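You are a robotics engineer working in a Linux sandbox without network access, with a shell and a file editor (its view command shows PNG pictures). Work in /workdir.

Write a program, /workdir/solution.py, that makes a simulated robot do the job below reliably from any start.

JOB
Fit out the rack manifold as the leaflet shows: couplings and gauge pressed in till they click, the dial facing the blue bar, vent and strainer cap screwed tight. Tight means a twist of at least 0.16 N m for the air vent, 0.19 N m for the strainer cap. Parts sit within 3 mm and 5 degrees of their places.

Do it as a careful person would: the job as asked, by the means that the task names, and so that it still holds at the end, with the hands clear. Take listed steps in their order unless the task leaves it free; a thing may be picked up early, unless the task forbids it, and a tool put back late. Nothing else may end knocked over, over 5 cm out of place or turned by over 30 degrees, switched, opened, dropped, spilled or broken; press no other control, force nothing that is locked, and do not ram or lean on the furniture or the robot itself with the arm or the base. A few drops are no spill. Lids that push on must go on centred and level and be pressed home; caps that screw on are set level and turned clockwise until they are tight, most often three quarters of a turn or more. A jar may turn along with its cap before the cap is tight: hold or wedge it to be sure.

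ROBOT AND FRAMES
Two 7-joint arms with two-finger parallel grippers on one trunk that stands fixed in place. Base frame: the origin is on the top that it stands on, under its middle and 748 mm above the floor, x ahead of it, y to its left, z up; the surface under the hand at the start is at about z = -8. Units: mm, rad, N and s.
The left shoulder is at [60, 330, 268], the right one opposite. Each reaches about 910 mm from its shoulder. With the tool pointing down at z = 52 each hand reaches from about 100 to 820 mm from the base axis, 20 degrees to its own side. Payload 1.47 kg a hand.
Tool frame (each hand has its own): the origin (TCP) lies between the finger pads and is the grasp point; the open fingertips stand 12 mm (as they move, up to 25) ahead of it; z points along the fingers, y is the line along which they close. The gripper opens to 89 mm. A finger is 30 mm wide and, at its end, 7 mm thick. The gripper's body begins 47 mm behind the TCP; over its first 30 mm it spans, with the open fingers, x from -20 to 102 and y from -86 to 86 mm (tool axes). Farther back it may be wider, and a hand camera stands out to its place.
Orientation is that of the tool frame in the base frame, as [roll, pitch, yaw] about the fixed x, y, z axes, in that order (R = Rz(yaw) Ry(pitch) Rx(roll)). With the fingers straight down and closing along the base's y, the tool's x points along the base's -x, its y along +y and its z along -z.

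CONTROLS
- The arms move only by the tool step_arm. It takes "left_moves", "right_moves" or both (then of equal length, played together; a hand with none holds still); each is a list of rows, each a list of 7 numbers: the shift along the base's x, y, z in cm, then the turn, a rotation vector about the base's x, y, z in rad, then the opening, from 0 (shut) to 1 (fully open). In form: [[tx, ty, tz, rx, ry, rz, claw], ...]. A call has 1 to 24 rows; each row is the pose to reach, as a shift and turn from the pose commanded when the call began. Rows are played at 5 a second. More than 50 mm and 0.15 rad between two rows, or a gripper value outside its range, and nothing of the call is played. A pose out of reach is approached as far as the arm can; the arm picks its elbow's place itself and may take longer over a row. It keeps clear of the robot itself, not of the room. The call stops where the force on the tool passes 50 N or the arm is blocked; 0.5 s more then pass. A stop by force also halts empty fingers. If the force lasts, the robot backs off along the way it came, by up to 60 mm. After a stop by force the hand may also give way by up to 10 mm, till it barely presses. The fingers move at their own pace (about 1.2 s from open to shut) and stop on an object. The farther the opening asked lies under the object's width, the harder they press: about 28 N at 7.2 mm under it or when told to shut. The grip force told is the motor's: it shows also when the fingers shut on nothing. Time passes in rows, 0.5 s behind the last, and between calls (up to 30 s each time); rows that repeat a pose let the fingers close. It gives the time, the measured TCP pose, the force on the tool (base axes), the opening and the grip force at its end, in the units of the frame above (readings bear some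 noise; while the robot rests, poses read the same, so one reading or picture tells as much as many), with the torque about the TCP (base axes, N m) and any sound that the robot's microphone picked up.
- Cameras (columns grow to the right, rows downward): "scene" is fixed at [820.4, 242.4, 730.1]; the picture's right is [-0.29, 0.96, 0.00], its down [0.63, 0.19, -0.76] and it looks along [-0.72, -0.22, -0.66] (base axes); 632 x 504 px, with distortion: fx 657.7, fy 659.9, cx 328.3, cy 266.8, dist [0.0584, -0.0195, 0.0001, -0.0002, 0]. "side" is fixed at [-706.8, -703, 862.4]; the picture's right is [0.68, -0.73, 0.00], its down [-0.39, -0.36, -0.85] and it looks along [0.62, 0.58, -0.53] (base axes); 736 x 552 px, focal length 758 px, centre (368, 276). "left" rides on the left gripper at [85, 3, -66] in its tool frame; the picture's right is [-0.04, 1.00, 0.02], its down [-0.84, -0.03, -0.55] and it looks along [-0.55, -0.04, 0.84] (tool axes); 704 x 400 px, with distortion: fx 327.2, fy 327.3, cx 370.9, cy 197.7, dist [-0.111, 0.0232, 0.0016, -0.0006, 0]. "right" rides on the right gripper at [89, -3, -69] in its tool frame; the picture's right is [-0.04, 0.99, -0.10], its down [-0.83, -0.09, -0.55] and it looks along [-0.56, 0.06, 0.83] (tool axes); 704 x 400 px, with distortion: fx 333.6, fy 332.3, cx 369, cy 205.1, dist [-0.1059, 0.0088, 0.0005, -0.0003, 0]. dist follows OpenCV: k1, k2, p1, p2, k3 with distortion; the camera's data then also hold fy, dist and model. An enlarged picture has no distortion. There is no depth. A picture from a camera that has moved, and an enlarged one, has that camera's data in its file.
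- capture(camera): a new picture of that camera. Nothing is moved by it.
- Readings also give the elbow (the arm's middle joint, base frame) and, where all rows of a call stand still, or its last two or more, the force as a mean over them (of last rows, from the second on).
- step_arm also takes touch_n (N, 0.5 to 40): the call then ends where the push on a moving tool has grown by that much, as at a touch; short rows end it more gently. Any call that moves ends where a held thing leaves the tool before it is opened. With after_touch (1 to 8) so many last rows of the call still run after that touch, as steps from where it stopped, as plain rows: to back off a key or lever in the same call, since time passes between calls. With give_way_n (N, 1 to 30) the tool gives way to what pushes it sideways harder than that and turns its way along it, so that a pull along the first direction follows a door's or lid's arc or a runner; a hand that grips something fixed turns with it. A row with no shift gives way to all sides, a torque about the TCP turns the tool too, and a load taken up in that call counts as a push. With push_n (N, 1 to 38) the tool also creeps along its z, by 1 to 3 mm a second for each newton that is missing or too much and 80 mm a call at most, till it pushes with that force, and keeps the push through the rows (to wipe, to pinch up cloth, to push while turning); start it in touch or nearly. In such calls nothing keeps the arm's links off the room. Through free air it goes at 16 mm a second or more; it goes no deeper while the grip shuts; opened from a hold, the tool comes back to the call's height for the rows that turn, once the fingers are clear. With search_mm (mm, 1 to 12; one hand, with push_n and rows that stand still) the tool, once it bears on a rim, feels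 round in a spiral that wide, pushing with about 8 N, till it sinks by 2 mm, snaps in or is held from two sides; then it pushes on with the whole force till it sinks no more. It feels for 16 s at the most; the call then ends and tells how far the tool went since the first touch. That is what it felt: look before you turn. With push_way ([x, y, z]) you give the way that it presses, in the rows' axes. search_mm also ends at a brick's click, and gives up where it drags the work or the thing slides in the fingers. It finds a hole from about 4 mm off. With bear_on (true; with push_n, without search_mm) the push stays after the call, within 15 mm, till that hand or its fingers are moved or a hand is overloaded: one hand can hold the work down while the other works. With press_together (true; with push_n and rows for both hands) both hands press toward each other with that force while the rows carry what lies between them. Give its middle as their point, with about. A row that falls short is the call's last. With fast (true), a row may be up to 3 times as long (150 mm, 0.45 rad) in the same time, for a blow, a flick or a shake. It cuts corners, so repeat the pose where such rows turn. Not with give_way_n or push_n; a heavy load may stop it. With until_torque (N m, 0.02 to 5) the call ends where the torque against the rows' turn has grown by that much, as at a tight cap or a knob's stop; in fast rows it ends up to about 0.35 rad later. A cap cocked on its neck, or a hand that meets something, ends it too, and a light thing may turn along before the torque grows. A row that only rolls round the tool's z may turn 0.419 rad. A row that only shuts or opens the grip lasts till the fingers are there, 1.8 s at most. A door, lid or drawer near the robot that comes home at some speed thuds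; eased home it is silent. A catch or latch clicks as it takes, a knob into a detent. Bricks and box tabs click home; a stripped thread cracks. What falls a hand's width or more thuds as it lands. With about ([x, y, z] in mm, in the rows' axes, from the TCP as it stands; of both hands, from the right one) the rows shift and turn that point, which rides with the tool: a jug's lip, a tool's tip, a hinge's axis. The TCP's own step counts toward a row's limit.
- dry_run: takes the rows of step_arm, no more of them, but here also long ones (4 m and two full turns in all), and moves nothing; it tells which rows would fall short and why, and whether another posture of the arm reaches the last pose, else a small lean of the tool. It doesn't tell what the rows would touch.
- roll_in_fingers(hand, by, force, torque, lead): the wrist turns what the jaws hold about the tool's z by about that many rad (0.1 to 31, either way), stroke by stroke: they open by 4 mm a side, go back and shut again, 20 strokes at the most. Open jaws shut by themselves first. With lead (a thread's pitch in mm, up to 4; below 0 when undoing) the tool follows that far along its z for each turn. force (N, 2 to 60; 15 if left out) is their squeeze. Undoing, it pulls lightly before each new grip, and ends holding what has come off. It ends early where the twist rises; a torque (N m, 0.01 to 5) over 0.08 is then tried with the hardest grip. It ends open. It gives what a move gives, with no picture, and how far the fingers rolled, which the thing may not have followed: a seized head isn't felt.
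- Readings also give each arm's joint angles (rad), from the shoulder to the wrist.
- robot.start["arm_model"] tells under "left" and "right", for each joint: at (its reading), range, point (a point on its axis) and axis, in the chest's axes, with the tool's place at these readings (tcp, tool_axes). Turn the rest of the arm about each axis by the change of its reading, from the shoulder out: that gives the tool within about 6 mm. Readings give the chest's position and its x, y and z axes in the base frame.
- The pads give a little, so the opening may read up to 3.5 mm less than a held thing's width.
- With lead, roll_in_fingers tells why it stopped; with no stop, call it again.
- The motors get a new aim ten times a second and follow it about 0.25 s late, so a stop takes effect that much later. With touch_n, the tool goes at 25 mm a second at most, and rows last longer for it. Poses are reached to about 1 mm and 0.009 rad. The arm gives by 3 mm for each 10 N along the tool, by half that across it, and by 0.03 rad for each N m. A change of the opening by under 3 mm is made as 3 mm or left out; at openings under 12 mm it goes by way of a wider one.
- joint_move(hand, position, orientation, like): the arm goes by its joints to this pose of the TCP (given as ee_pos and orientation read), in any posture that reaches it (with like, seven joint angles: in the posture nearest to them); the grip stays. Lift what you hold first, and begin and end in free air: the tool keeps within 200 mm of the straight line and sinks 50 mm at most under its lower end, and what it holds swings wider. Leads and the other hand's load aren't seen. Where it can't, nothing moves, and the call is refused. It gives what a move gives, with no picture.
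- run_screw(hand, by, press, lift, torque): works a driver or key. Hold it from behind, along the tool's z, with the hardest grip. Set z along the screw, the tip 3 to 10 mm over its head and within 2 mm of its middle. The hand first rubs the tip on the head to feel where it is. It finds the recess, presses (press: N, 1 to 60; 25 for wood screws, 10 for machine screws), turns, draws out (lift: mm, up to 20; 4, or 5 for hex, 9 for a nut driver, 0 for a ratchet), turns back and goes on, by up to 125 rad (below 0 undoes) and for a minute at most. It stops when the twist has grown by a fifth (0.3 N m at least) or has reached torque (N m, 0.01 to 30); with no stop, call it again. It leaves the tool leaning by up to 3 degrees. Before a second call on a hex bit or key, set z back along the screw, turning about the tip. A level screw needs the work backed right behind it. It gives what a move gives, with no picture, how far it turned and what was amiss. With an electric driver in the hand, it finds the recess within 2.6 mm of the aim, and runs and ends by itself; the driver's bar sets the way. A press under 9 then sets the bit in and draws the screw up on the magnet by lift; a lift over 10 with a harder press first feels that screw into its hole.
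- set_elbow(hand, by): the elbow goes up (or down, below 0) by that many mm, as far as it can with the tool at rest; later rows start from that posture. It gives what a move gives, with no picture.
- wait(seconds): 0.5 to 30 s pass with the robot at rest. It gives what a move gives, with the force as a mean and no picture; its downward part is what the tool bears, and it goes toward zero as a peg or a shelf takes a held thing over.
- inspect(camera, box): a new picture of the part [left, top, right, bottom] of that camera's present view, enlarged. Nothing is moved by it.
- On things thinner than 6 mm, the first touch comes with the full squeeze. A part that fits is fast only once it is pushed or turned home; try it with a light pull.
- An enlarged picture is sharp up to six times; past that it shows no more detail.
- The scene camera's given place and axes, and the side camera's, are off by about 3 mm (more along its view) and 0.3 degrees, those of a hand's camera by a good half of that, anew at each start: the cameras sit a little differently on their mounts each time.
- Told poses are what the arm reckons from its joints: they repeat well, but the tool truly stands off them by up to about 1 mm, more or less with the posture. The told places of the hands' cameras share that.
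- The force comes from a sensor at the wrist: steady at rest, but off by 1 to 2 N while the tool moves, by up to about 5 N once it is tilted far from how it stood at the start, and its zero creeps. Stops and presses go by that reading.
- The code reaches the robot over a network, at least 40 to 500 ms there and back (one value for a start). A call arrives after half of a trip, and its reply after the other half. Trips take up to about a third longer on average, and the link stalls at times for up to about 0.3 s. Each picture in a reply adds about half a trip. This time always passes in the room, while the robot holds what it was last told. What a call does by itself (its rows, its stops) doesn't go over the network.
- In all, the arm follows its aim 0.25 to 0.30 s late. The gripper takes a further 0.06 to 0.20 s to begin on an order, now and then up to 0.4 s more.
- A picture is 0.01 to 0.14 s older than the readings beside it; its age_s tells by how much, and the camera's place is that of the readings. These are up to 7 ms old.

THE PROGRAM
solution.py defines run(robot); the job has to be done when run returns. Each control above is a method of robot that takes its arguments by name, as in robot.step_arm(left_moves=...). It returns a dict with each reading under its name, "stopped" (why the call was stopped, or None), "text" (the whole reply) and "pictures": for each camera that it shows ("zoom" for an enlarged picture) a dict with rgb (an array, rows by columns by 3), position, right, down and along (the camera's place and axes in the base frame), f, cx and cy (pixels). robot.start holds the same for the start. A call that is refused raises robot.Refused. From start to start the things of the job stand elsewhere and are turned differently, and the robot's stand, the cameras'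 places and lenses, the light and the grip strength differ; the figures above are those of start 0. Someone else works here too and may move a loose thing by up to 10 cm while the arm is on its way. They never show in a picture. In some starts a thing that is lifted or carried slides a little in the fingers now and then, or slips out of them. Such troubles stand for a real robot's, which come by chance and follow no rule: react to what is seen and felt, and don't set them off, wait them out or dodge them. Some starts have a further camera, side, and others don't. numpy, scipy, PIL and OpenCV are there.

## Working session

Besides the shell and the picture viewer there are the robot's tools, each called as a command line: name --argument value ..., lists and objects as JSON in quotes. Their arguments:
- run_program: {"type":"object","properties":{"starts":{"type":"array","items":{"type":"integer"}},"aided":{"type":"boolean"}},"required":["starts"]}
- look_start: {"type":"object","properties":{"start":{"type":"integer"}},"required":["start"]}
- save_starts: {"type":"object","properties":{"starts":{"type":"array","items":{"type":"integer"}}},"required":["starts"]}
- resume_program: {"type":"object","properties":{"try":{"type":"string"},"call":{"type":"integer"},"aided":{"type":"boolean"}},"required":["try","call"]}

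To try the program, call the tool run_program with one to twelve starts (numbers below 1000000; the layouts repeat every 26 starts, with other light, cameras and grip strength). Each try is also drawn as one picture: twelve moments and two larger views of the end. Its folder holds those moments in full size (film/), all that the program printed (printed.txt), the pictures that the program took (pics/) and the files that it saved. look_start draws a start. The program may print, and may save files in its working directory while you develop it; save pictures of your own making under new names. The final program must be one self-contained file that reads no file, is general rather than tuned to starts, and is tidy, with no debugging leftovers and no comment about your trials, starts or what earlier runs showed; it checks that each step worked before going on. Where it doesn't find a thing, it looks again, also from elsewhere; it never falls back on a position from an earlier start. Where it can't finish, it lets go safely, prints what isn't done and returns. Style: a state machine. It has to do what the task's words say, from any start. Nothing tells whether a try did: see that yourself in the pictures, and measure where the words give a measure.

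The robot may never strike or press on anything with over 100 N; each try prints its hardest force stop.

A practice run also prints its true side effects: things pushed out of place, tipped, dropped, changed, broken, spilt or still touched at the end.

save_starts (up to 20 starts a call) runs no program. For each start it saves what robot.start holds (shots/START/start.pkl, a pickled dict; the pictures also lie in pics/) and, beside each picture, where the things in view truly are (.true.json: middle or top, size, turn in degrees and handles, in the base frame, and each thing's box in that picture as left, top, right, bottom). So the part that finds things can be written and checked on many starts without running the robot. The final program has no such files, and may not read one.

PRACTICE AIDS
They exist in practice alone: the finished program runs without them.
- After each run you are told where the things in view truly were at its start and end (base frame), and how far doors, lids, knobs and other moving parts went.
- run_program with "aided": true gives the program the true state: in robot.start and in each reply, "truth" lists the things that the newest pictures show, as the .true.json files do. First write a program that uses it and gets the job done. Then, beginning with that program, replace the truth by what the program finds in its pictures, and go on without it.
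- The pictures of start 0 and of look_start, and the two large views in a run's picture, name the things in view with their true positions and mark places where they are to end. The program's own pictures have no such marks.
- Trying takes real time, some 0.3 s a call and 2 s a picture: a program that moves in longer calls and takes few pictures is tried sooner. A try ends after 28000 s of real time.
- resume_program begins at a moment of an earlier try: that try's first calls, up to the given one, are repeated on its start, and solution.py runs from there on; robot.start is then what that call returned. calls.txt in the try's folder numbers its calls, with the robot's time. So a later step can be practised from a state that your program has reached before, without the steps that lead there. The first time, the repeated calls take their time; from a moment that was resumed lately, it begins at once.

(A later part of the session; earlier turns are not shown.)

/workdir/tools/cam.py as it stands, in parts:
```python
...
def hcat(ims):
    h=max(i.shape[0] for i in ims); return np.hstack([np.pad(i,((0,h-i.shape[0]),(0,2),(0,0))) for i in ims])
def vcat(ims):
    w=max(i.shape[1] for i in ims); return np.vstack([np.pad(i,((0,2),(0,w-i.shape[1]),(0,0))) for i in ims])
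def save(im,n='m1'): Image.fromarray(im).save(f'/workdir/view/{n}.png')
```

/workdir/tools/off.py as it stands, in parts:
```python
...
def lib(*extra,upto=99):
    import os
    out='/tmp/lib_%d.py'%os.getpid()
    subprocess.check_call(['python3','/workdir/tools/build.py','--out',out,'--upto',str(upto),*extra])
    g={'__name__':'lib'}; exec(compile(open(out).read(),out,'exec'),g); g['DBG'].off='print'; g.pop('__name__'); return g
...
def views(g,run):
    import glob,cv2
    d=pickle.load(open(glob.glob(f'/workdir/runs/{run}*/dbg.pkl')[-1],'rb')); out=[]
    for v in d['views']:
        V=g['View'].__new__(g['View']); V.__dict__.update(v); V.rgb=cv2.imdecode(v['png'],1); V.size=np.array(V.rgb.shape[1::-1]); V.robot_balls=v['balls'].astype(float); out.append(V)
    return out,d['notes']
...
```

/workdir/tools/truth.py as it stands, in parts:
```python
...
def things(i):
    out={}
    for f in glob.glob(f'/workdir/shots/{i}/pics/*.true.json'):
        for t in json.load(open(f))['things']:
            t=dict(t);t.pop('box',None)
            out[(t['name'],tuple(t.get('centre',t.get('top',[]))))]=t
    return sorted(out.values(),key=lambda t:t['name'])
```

```bash
cd /workdir && cat tools/off.py tools/mock.py tools/log.sh tools/truth.py tools/build.py exp/s1.py; sed -n 1,60p tools/cam.py
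```

```text
import pickle,subprocess,sys,numpy as np
def lib(*extra,upto=99):
    import os
    out='/tmp/lib_%d.py'%os.getpid()
    subprocess.check_call(['python3','/workdir/tools/build.py','--out',out,'--upto',str(upto),*extra])
    g={'__name__':'lib'}; exec(compile(open(out).read(),out,'exec'),g); g['DBG'].off='print'; g.pop('__name__'); return g
class Fake:
    class Refused(Exception): pass
    def __init__(s,i): s.start=pickle.load(open(f'/workdir/shots/{i}/start.pkl','rb'))
class Mock(Fake):
    """kinematic stand-in: no contact, pictures are the start's"""
    def __init__(s,i,g):
        super().__init__(i); s.g=g; s.rig=g['Rig'](Fake(i)); s.r={k:v for k,v in s.start.items() if k!='pictures'}; s.r['stopped']=None
        s.cmd=dict(s.rig.aim)
    def put(s,h,q,T):
        s.r[h+'_joint angles']=q.tolist(); s.r[h+'_ee_pos']=T[:3,3].round(1).tolist(); s.r[h+'_orientation']=s.g['Rotation'].from_matrix(T[:3,:3]).as_euler('xyz').tolist(); s.cmd[h]=T
    def step_arm(s,**k):
        g=s.g
        for h in g['HANDS']:
            if h+'_moves' in k:
                T0=s.cmd[h]
                for row in k[h+'_moves']:
                    T=g['shifted'](g['turned'](T0,np.array(row[3:6])),np.array(row[:3])*10)
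                    q,ok=s.rig.arms[h].solve(T[None],np.array([s.r[h+'_joint angles']])); s.put(h,q[0],T); s.r[h+'_width']=row[6]*88.7; s.r['time']+=.2
        return dict(s.r)
    def joint_move(s,hand,position,orientation,like):
        g=s.g; T=g['pose_of'](g['Rotation'].from_euler('xyz',orientation).as_matrix(),position)
        q,ok=s.rig.arms[hand].solve(T[None],np.array([like])); s.put(hand,q[0],T); s.r['time']+=2; return dict(s.r)
    def capture(s,camera): return dict(s.r,pictures=s.start['pictures'])
    def inspect(s,camera,box): return dict(s.r,pictures={'zoom':s.start['pictures'][camera]})
    def wait(s,seconds): return dict(s.r)
def views(g,run):
    import glob,cv2
    d=pickle.load(open(glob.glob(f'/workdir/runs/{run}*/dbg.pkl')[-1],'rb')); out=[]
    for v in d['views']:
        V=g['View'].__new__(g['View']); V.__dict__.update(v); V.rgb=cv2.imdecode(v['png'],1); V.size=np.array(V.rgb.shape[1::-1]); V.robot_balls=v['balls'].astype(float); out.append(V)
    return out,d['notes']
def truths(vs):
    T={}
    for v in vs:
        for t in v.truth: T[t['name'],tuple(t['centre'])]=t
    return list(T.values())
import sys; sys.path.insert(0,'/workdir/tools')
from off import *
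g=lib(*sys.argv[1:]); g['run'](Mock(0,g))
d=$(ls -d /workdir/runs/${1:-}* | tail -1); cat $d/log.txt | sed 's/ cpu[0-9]* real[0-9]*//; s/ q \[[^]]* \([-0-9.]\+\) *\]/ q7 \1/; s/stopped in row/row/; s/(.* hand): the//' | cut -c1-${2:-230}
import json,glob
def things(i):
    out={}
    for f in glob.glob(f'/workdir/shots/{i}/pics/*.true.json'):
        for t in json.load(open(f))['things']:
            t=dict(t);t.pop('box',None)
            out[(t['name'],tuple(t.get('centre',t.get('top',[]))))]=t
    return sorted(out.values(),key=lambda t:t['name'])
"""python3 tools/build.py [--final] [--upto NN] [--out file] [extra files]"""
import sys,glob,re,os
a=sys.argv[1:]; final='--final' in a; upto=99; out='/workdir/solution.py'
if final: a.remove('--final')
if '--upto' in a: i=a.index('--upto'); upto=int(a[i+1]); del a[i:i+2]
if '--out' in a: i=a.index('--out'); out=a[i+1]; del a[i:i+2]
txt=''
for f in sorted(glob.glob('/workdir/src/*.py')):
    if int(os.path.basename(f)[:2])>upto or (final and 'dbg' in f): continue
    txt+=open(f).read().rstrip('\n')+'\n\n\n'
for f in a: txt+=open(f).read()+'\n\n'
if final: txt=''.join(l for l in txt.splitlines(True) if not l.rstrip().endswith('#DBG'))
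open(out,'w').write(txt.rstrip('\n')+'\n')
compile(txt,out,'exec')
def run(robot):
    rig=Rig(robot)
    top=290
    solids=stand_solids(rig.arms.values())+[Box(np.eye(4),[260,-1500,-50],[1500,1500,top]),Box(np.eye(4),[-1500,-1500,-50],[1500,1500,150])]
    for c in rig.lenses: rig.look(c)
    for h in HANDS: rig.jaws[h]=0; rig.rise(h,max(0,380-rig.height(h)))
    Planner(rig,'right',solids).travel(park_posture(rig.arms['right']))
    for h in HANDS:
        arm=rig.arms[h]; side=np.sign(arm.shoulder[1])
        stops=[(-1.1,330,0),(-.35,520,.15),(.4,450,.15),(1.3,320,0)]
        for head,radius,lean in stops[::int(side)]:
            out=level(side*head); eye=arm.shoulder*[1,1,0]+radius*out+540*UP
            pose=pose_of(axes_from(lean*out-UP,np.cross(out,UP)),eye)@inverse(rig.mounts[h])
            P=Planner(rig,h,solids); i,q,c=P.reach([pose]); P.travel(q[np.argmin(c+P.effort(q))],pose); rig.look(h)
        Planner(rig,h,solids).travel(park_posture(arm))
    for c in rig.lenses:
        if c not in HANDS: rig.look(c)
    DBG.dump()
import numpy as np, cv2, json, pickle
from PIL import Image
def load(path):
    d=json.load(open(path.replace('.png','.json')))
    d={k:(np.array(v) if isinstance(v,list) else v) for k,v in d.items()}
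    d['rgb']=np.array(Image.open(path).convert('RGB')); return d
def project(p,X):
    X=np.asarray(X,float); d=X-p['position']
    z=d@p['along']; x=d@p['right']/z; y=d@p['down']/z
    if 'dist' in p:
        k1,k2,p1,p2,k3=p['dist']; r2=x*x+y*y; g=1+k1*r2+k2*r2**2+k3*r2**3
        x,y=x*g+2*p1*x*y+p2*(r2+2*x*x), y*g+p1*(r2+2*y*y)+2*p2*x*y
    return np.stack([p['f']*x+p['cx'],p.get('fy',p['f'])*y+p['cy']],-1)
def ray(p,uv):
    uv=np.asarray(uv,float)
    x=(uv[...,0]-p['cx'])/p['f']; y=(uv[...,1]-p['cy'])/p.get('fy',p['f'])
    if 'dist' in p:
        xy=cv2.undistortPoints(np.stack([x,y],-1).reshape(-1,1,2),np.eye(3),np.array(p['dist'],float)).reshape(uv.shape); x,y=xy[...,0],xy[...,1]
    return x[...,None]*p['right']+y[...,None]*p['down']+p['along']
def rect(p,O,U,V,w,h):
    i,j=np.meshgrid(np.arange(w),np.arange(h))
    X=np.asarray(O,float)+i[...,None]*np.asarray(U,float)+j[...,None]*np.asarray(V,float)
    uv=(project(p,X)-0.5).astype(np.float32)
    return cv2.remap(p['rgb'],uv[...,0],uv[...,1],cv2.INTER_CUBIC)
def grid(p,O,U,V,ur,vr,k,step=10):
    """plane picture with a mm grid; U,V unit vectors; k px/mm"""
    O,U,V=map(lambda a:np.asarray(a,float),(O,U,V))
    w,h=int((ur[1]-ur[0])*k),int((vr[1]-vr[0])*k)
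    im=rect(p,O+U*ur[0]+V*vr[0],U/k,V/k,w,h)
    im=(255*(im/255.)**0.55).astype(np.uint8); g=im.copy()
    for u in range(int(np.ceil(ur[0]/step))*step,int(ur[1]),step):
        x=int((u-ur[0])*k); cv2.line(g,(x,0),(x,h),(255,0,255) if u==0 else (255,255,0),1)
    for v in range(int(np.ceil(vr[0]/step))*step,int(vr[1]),step):
        y=int((v-vr[0])*k); cv2.line(g,(0,y),(w,y),(255,0,255) if v==0 else (255,255,0),1)
    im=cv2.addWeighted(im,.65,g,.35,0)
    for u in range(int(np.ceil(ur[0]/step))*step,int(ur[1]),step): cv2.putText(im,str(u),(int((u-ur[0])*k)+1,10),0,.35,(255,0,0),1)
    for v in range(int(np.ceil(vr[0]/step))*step,int(vr[1]),step): cv2.putText(im,str(v),(0,int((v-vr[0])*k)-1),0,.35,(255,0,0),1)
    return im
def hcat(ims):
    h=max(i.shape[0] for i in ims); return np.hstack([np.pad(i,((0,h-i.shape[0]),(0,2),(0,0))) for i in ims])
def vcat(ims):
    w=max(i.shape[1] for i in ims); return np.vstack([np.pad(i,((0,2),(0,w-i.shape[1]),(0,0))) for i in ims])
def save(im,n='m1'): Image.fromarray(im).save(f'/workdir/view/{n}.png')
```

```bash
cd /workdir && cat exp/b3.py; ls runs | head -60; python3 -c "
import sys; sys.path.insert(0,'tools')
from truth import *
for t in things(0): print(t)
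"
```

```text
Z0=-8.
M=pose_of(axes_from(UP,level(np.radians(-84.5))),[224,-85.3,Z0])
def port(u,v,h=62.5): return carry(M,np.array([u,v,h])*1.007)
def world(rig,extra=()):
    L=pose_of(axes_from(UP,level(np.radians(-95))),[481,-8,Z0])
    s=stand_solids(rig.arms.values())+[Box(np.eye(4),[-2000,-2000,-500],[2000,2000,Z0]),Box(M,[-140,-51,0],[177,51,48]),Box(M,[-358,-75,0],[-212,35,17]),Box(M,[240,6,0],[365,54,17])]
    s+=[Box(L,[-220,-102+k*20,0],[220,102,(k+1)*35]) for k in range(8)]
    s+=[Drum(port(u,v,40),port(u,v),13.5) for u,v in [(u,v) for u in (0,-50,-100) for v in (30,-30)]+[(137,-30),(105,30)]]+[Drum(port(69.5,-30,40),port(69.5,-30,86),18)]
    return s+list(extra)
def down(p,az): return pose_of(axes_from(-UP,level(az)),p)
def goto(rig,h,poses,w,lift=70,extra=(),load=None,key=None):
    P=Planner(rig,h,world(rig,extra),w,load); i,q,c=P.reach(poses,lift)
    c=c+P.effort(q)+(key(i,q) if key else 0); k=np.argmin(c); DBG.log('goto',len(i),i[k],q[k],c[k])
    Planner(rig,h,world(rig,extra),None,load).travel(q[k],shifted(poses[i[k]],lift*UP)); return poses[i[k]]
def tr(rig,name,P=None):
    r=rig.call('capture',camera='side') if P is None else rig.zoom('scene',P,60)
    for t in DBG.truth:
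        if name in t['name']: DBG.log('TRUTH',{k:v for k,v in t.items() if k not in('box','size')})
def lying_grasp(c,yaw,L,s_grip,th,w,clear=1.5):
    a=level(np.radians(yaw)); tip=np.array(c,float)+a*L/2; th=np.radians(th)
    R=axes_from(a*np.sin(th)-UP*np.cos(th),a*np.cos(th)+UP*np.sin(th))
    corner=tip-a*s_grip; corner[2]=Z0+clear
    T=pose_of(R,corner-R@[-16,0,tip_reach(w)])
    return T,inverse(T)@pose_of(axes_from(-a,-UP),tip)
def press(rig,h,fs,zero,at):
    for f in fs: rig.bear(h,f,zero,at)
def lean(p,az,t,w):
    """lowest pad edge level at p; pad centre over p"""
    R=turn(np.cross(level(az),UP)*t)@axes_from(-UP,level(az))
    return pose_of(R,np.array(p,float)+UP*(16*abs(np.sin(t))+5*np.cos(t))-R[:,2]*(tip_reach(w)-5))
def park(rig,h,extra=()): Planner(rig,h,world(rig,extra)).travel(park_posture(rig.arms[h]))
def relay(rig,h,c,yaw,w,to,toyaw,extra=(),wo=16):
    rig.set_jaws(h,w+wo)
    G=goto(rig,h,[lean([c[0],c[1],Z0+2],np.radians(yaw)+a,t,w) for a in around(2) for t in(-.8,-.6,-.4,0,.4,.6,.8)],w+wo,120,extra)
    rig.move(h,G,10); rig.set_jaws(h,w-12); rig.rise(h,150)
    D=turned(shifted(G,[to[0]-c[0],to[1]-c[1],0]),UP*np.radians(toyaw-yaw),np.array([*to,0.]))
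    goto(rig,h,[D],w,120,extra); rig.move(h,D,10); rig.set_jaws(h,w+wo); rig.rise(h,100)
def relay(rig,h,c,yaw,w,tos,extra=(),wo=16):
    rig.set_jaws(h,w+wo)
    G=goto(rig,h,[lean([c[0],c[1],Z0+2],np.radians(yaw)+a,t,w) for a in around(2) for t in(-.8,-.6,-.4,0,.4,.6,.8)],w+wo,120,extra)
    rig.move(h,G,10); rig.set_jaws(h,w-12); rig.rise(h,150)
    Ds=[turned(shifted(G,[x-c[0],y-c[1],0]),UP*np.radians(a-yaw),np.array([x,y,0.])) for x,y,a in tos]
    D=goto(rig,h,Ds,w+wo,120,extra); rig.move(h,D,10); rig.set_jaws(h,w+wo); rig.rise(h,100)
    return [t for t,E in zip(tos,Ds) if E is D][0]
def spots(rig,h,xy,L,s,w,X):
    T=[(x,y,a) for x,y in xy for a in range(0,360,20)]
    i,q,c=Planner(rig,h,world(rig,X),w+20,other_parked=True).reach([lying_grasp([x,y,5],a,L,s,55,w)[0] for x,y,a in T],70)
    return [T[k] for k in set(i[c<1.9])]
003_start0
005_start0
006_start0
007_start0
008_start0
009_start0
010_start0
011_start0
012_start0
013_start0
014_start0
015_start0
016_start0
017_start0
018_start0
019_start0
020_start0
021_start0
022_start0
023_start0
024_start0
025_start105
025_start107
025_start108
025_start110
025_start111
025_start115
025_start117
025_start119
025_start120
025_start123
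025_start125
025_start129
{'name': 'air vent', 'centre': [200.0, -343.0, 5.0], 'size': [27.0, 27.0, 51.0], 'yaw': -55.0, 'tilt': 90, 'foot_top_z': [-8.0, 18.0]}
{'name': 'blue port coupling', 'centre': [120.0, 71.0, 3.0], 'size': [22.0, 22.0, 55.0], 'yaw': 153.0, 'tilt': 90, 'foot_top_z': [-8.0, 14.0]}
{'name': 'blue port coupling', 'centre': [263.0, 164.0, 3.0], 'size': [22.0, 22.0, 55.0], 'yaw': 79.0, 'tilt': 90, 'foot_top_z': [-8.0, 14.0]}
{'name': 'blue port coupling', 'centre': [106.0, -14.0, 3.0], 'size': [22.0, 22.0, 55.0], 'yaw': 46.0, 'tilt': 90, 'foot_top_z': [-8.0, 14.0]}
{'name': 'manifold leaflet', 'centre': [481.0, -8.0, 128.0], 'size': [431.0, 198.0, 272.0], 'yaw': -95.0, 'tilt': 0, 'foot_top_z': [-8.0, 264.0]}
{'name': 'mesh strainer', 'centre': [165.0, -204.0, 16.0], 'size': [23.0, 23.0, 48.0], 'yaw': 114.0, 'tilt': 0, 'foot_top_z': [-8.0, 40.0]}
{'name': 'push-in gauge', 'centre': [62.0, -134.0, 2.0], 'size': [45.0, 21.0, 78.0], 'yaw': -7.0, 'tilt': 90, 'foot_top_z': [-8.0, 13.0]}
{'name': 'red port coupling', 'centre': [318.0, 253.0, 3.0], 'size': [22.0, 22.0, 55.0], 'yaw': 46.0, 'tilt': 90, 'foot_top_z': [-8.0, 14.0]}
{'name': 'red port coupling', 'centre': [269.0, 379.0, 3.0], 'size': [22.0, 22.0, 55.0], 'yaw': 96.0, 'tilt': 90, 'foot_top_z': [-8.0, 14.0]}
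{'name': 'red port coupling', 'centre': [39.0, 236.0, 3.0], 'size': [22.0, 22.0, 55.0], 'yaw': 109.0, 'tilt': 90, 'foot_top_z': [-8.0, 14.0]}
{'name': 'strainer cap', 'centre': [97.0, -213.0, 4.0], 'size': [42.0, 42.0, 24.0], 'yaw': -113.0, 'tilt': 0, 'foot_top_z': [-8.0, 16.0]}
{'name': 'thread tape roll', 'centre': [577.0, 299.0, -1.0], 'size': [54.0, 54.0, 15.0], 'yaw': -106.0, 'tilt': 0, 'foot_top_z': [-8.0, 7.0]}
```

View /workdir/start0/pics/000_scene.png

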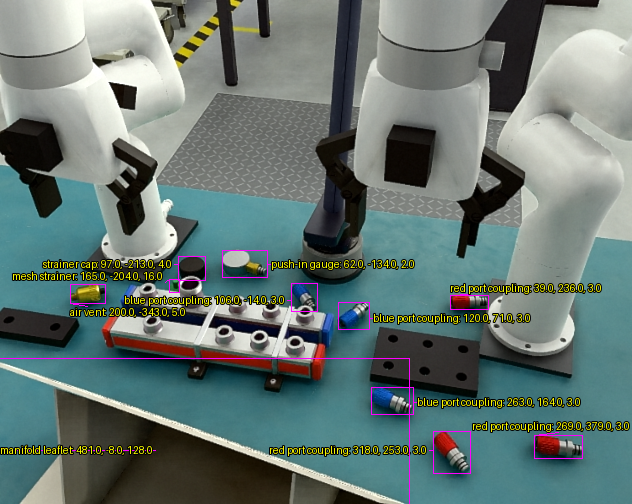

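```bash
cd /workdir && rm -f view/* && cat > /tmp/a.py <<'E'
import sys; sys.path.insert(0,'tools')
from off import *; from cam import *
g=lib()
vs,_=views(g,'025_start108')
print([(v.camera,v.rgb.shape) for v in vs])
h=[v.rgb for v in vs if v.camera in('left','right')]
save(vcat([hcat(h[i:i+2]) for i in range(0,8,2)]))
E
python3 /tmp/a.py
```

```text
[('scene', (504, 632, 3)), ('right', (400, 704, 3)), ('left', (400, 704, 3)), ('side', (552, 736, 3)), ('left', (400, 704, 3)), ('left', (400, 704, 3)), ('left', (400, 704, 3)), ('left', (400, 704, 3)), ('right', (400, 704, 3)), ('right', (400, 704, 3)), ('right', (400, 704, 3)), ('right', (400, 704, 3)), ('scene', (504, 632, 3)), ('side', (552, 736, 3))]
```

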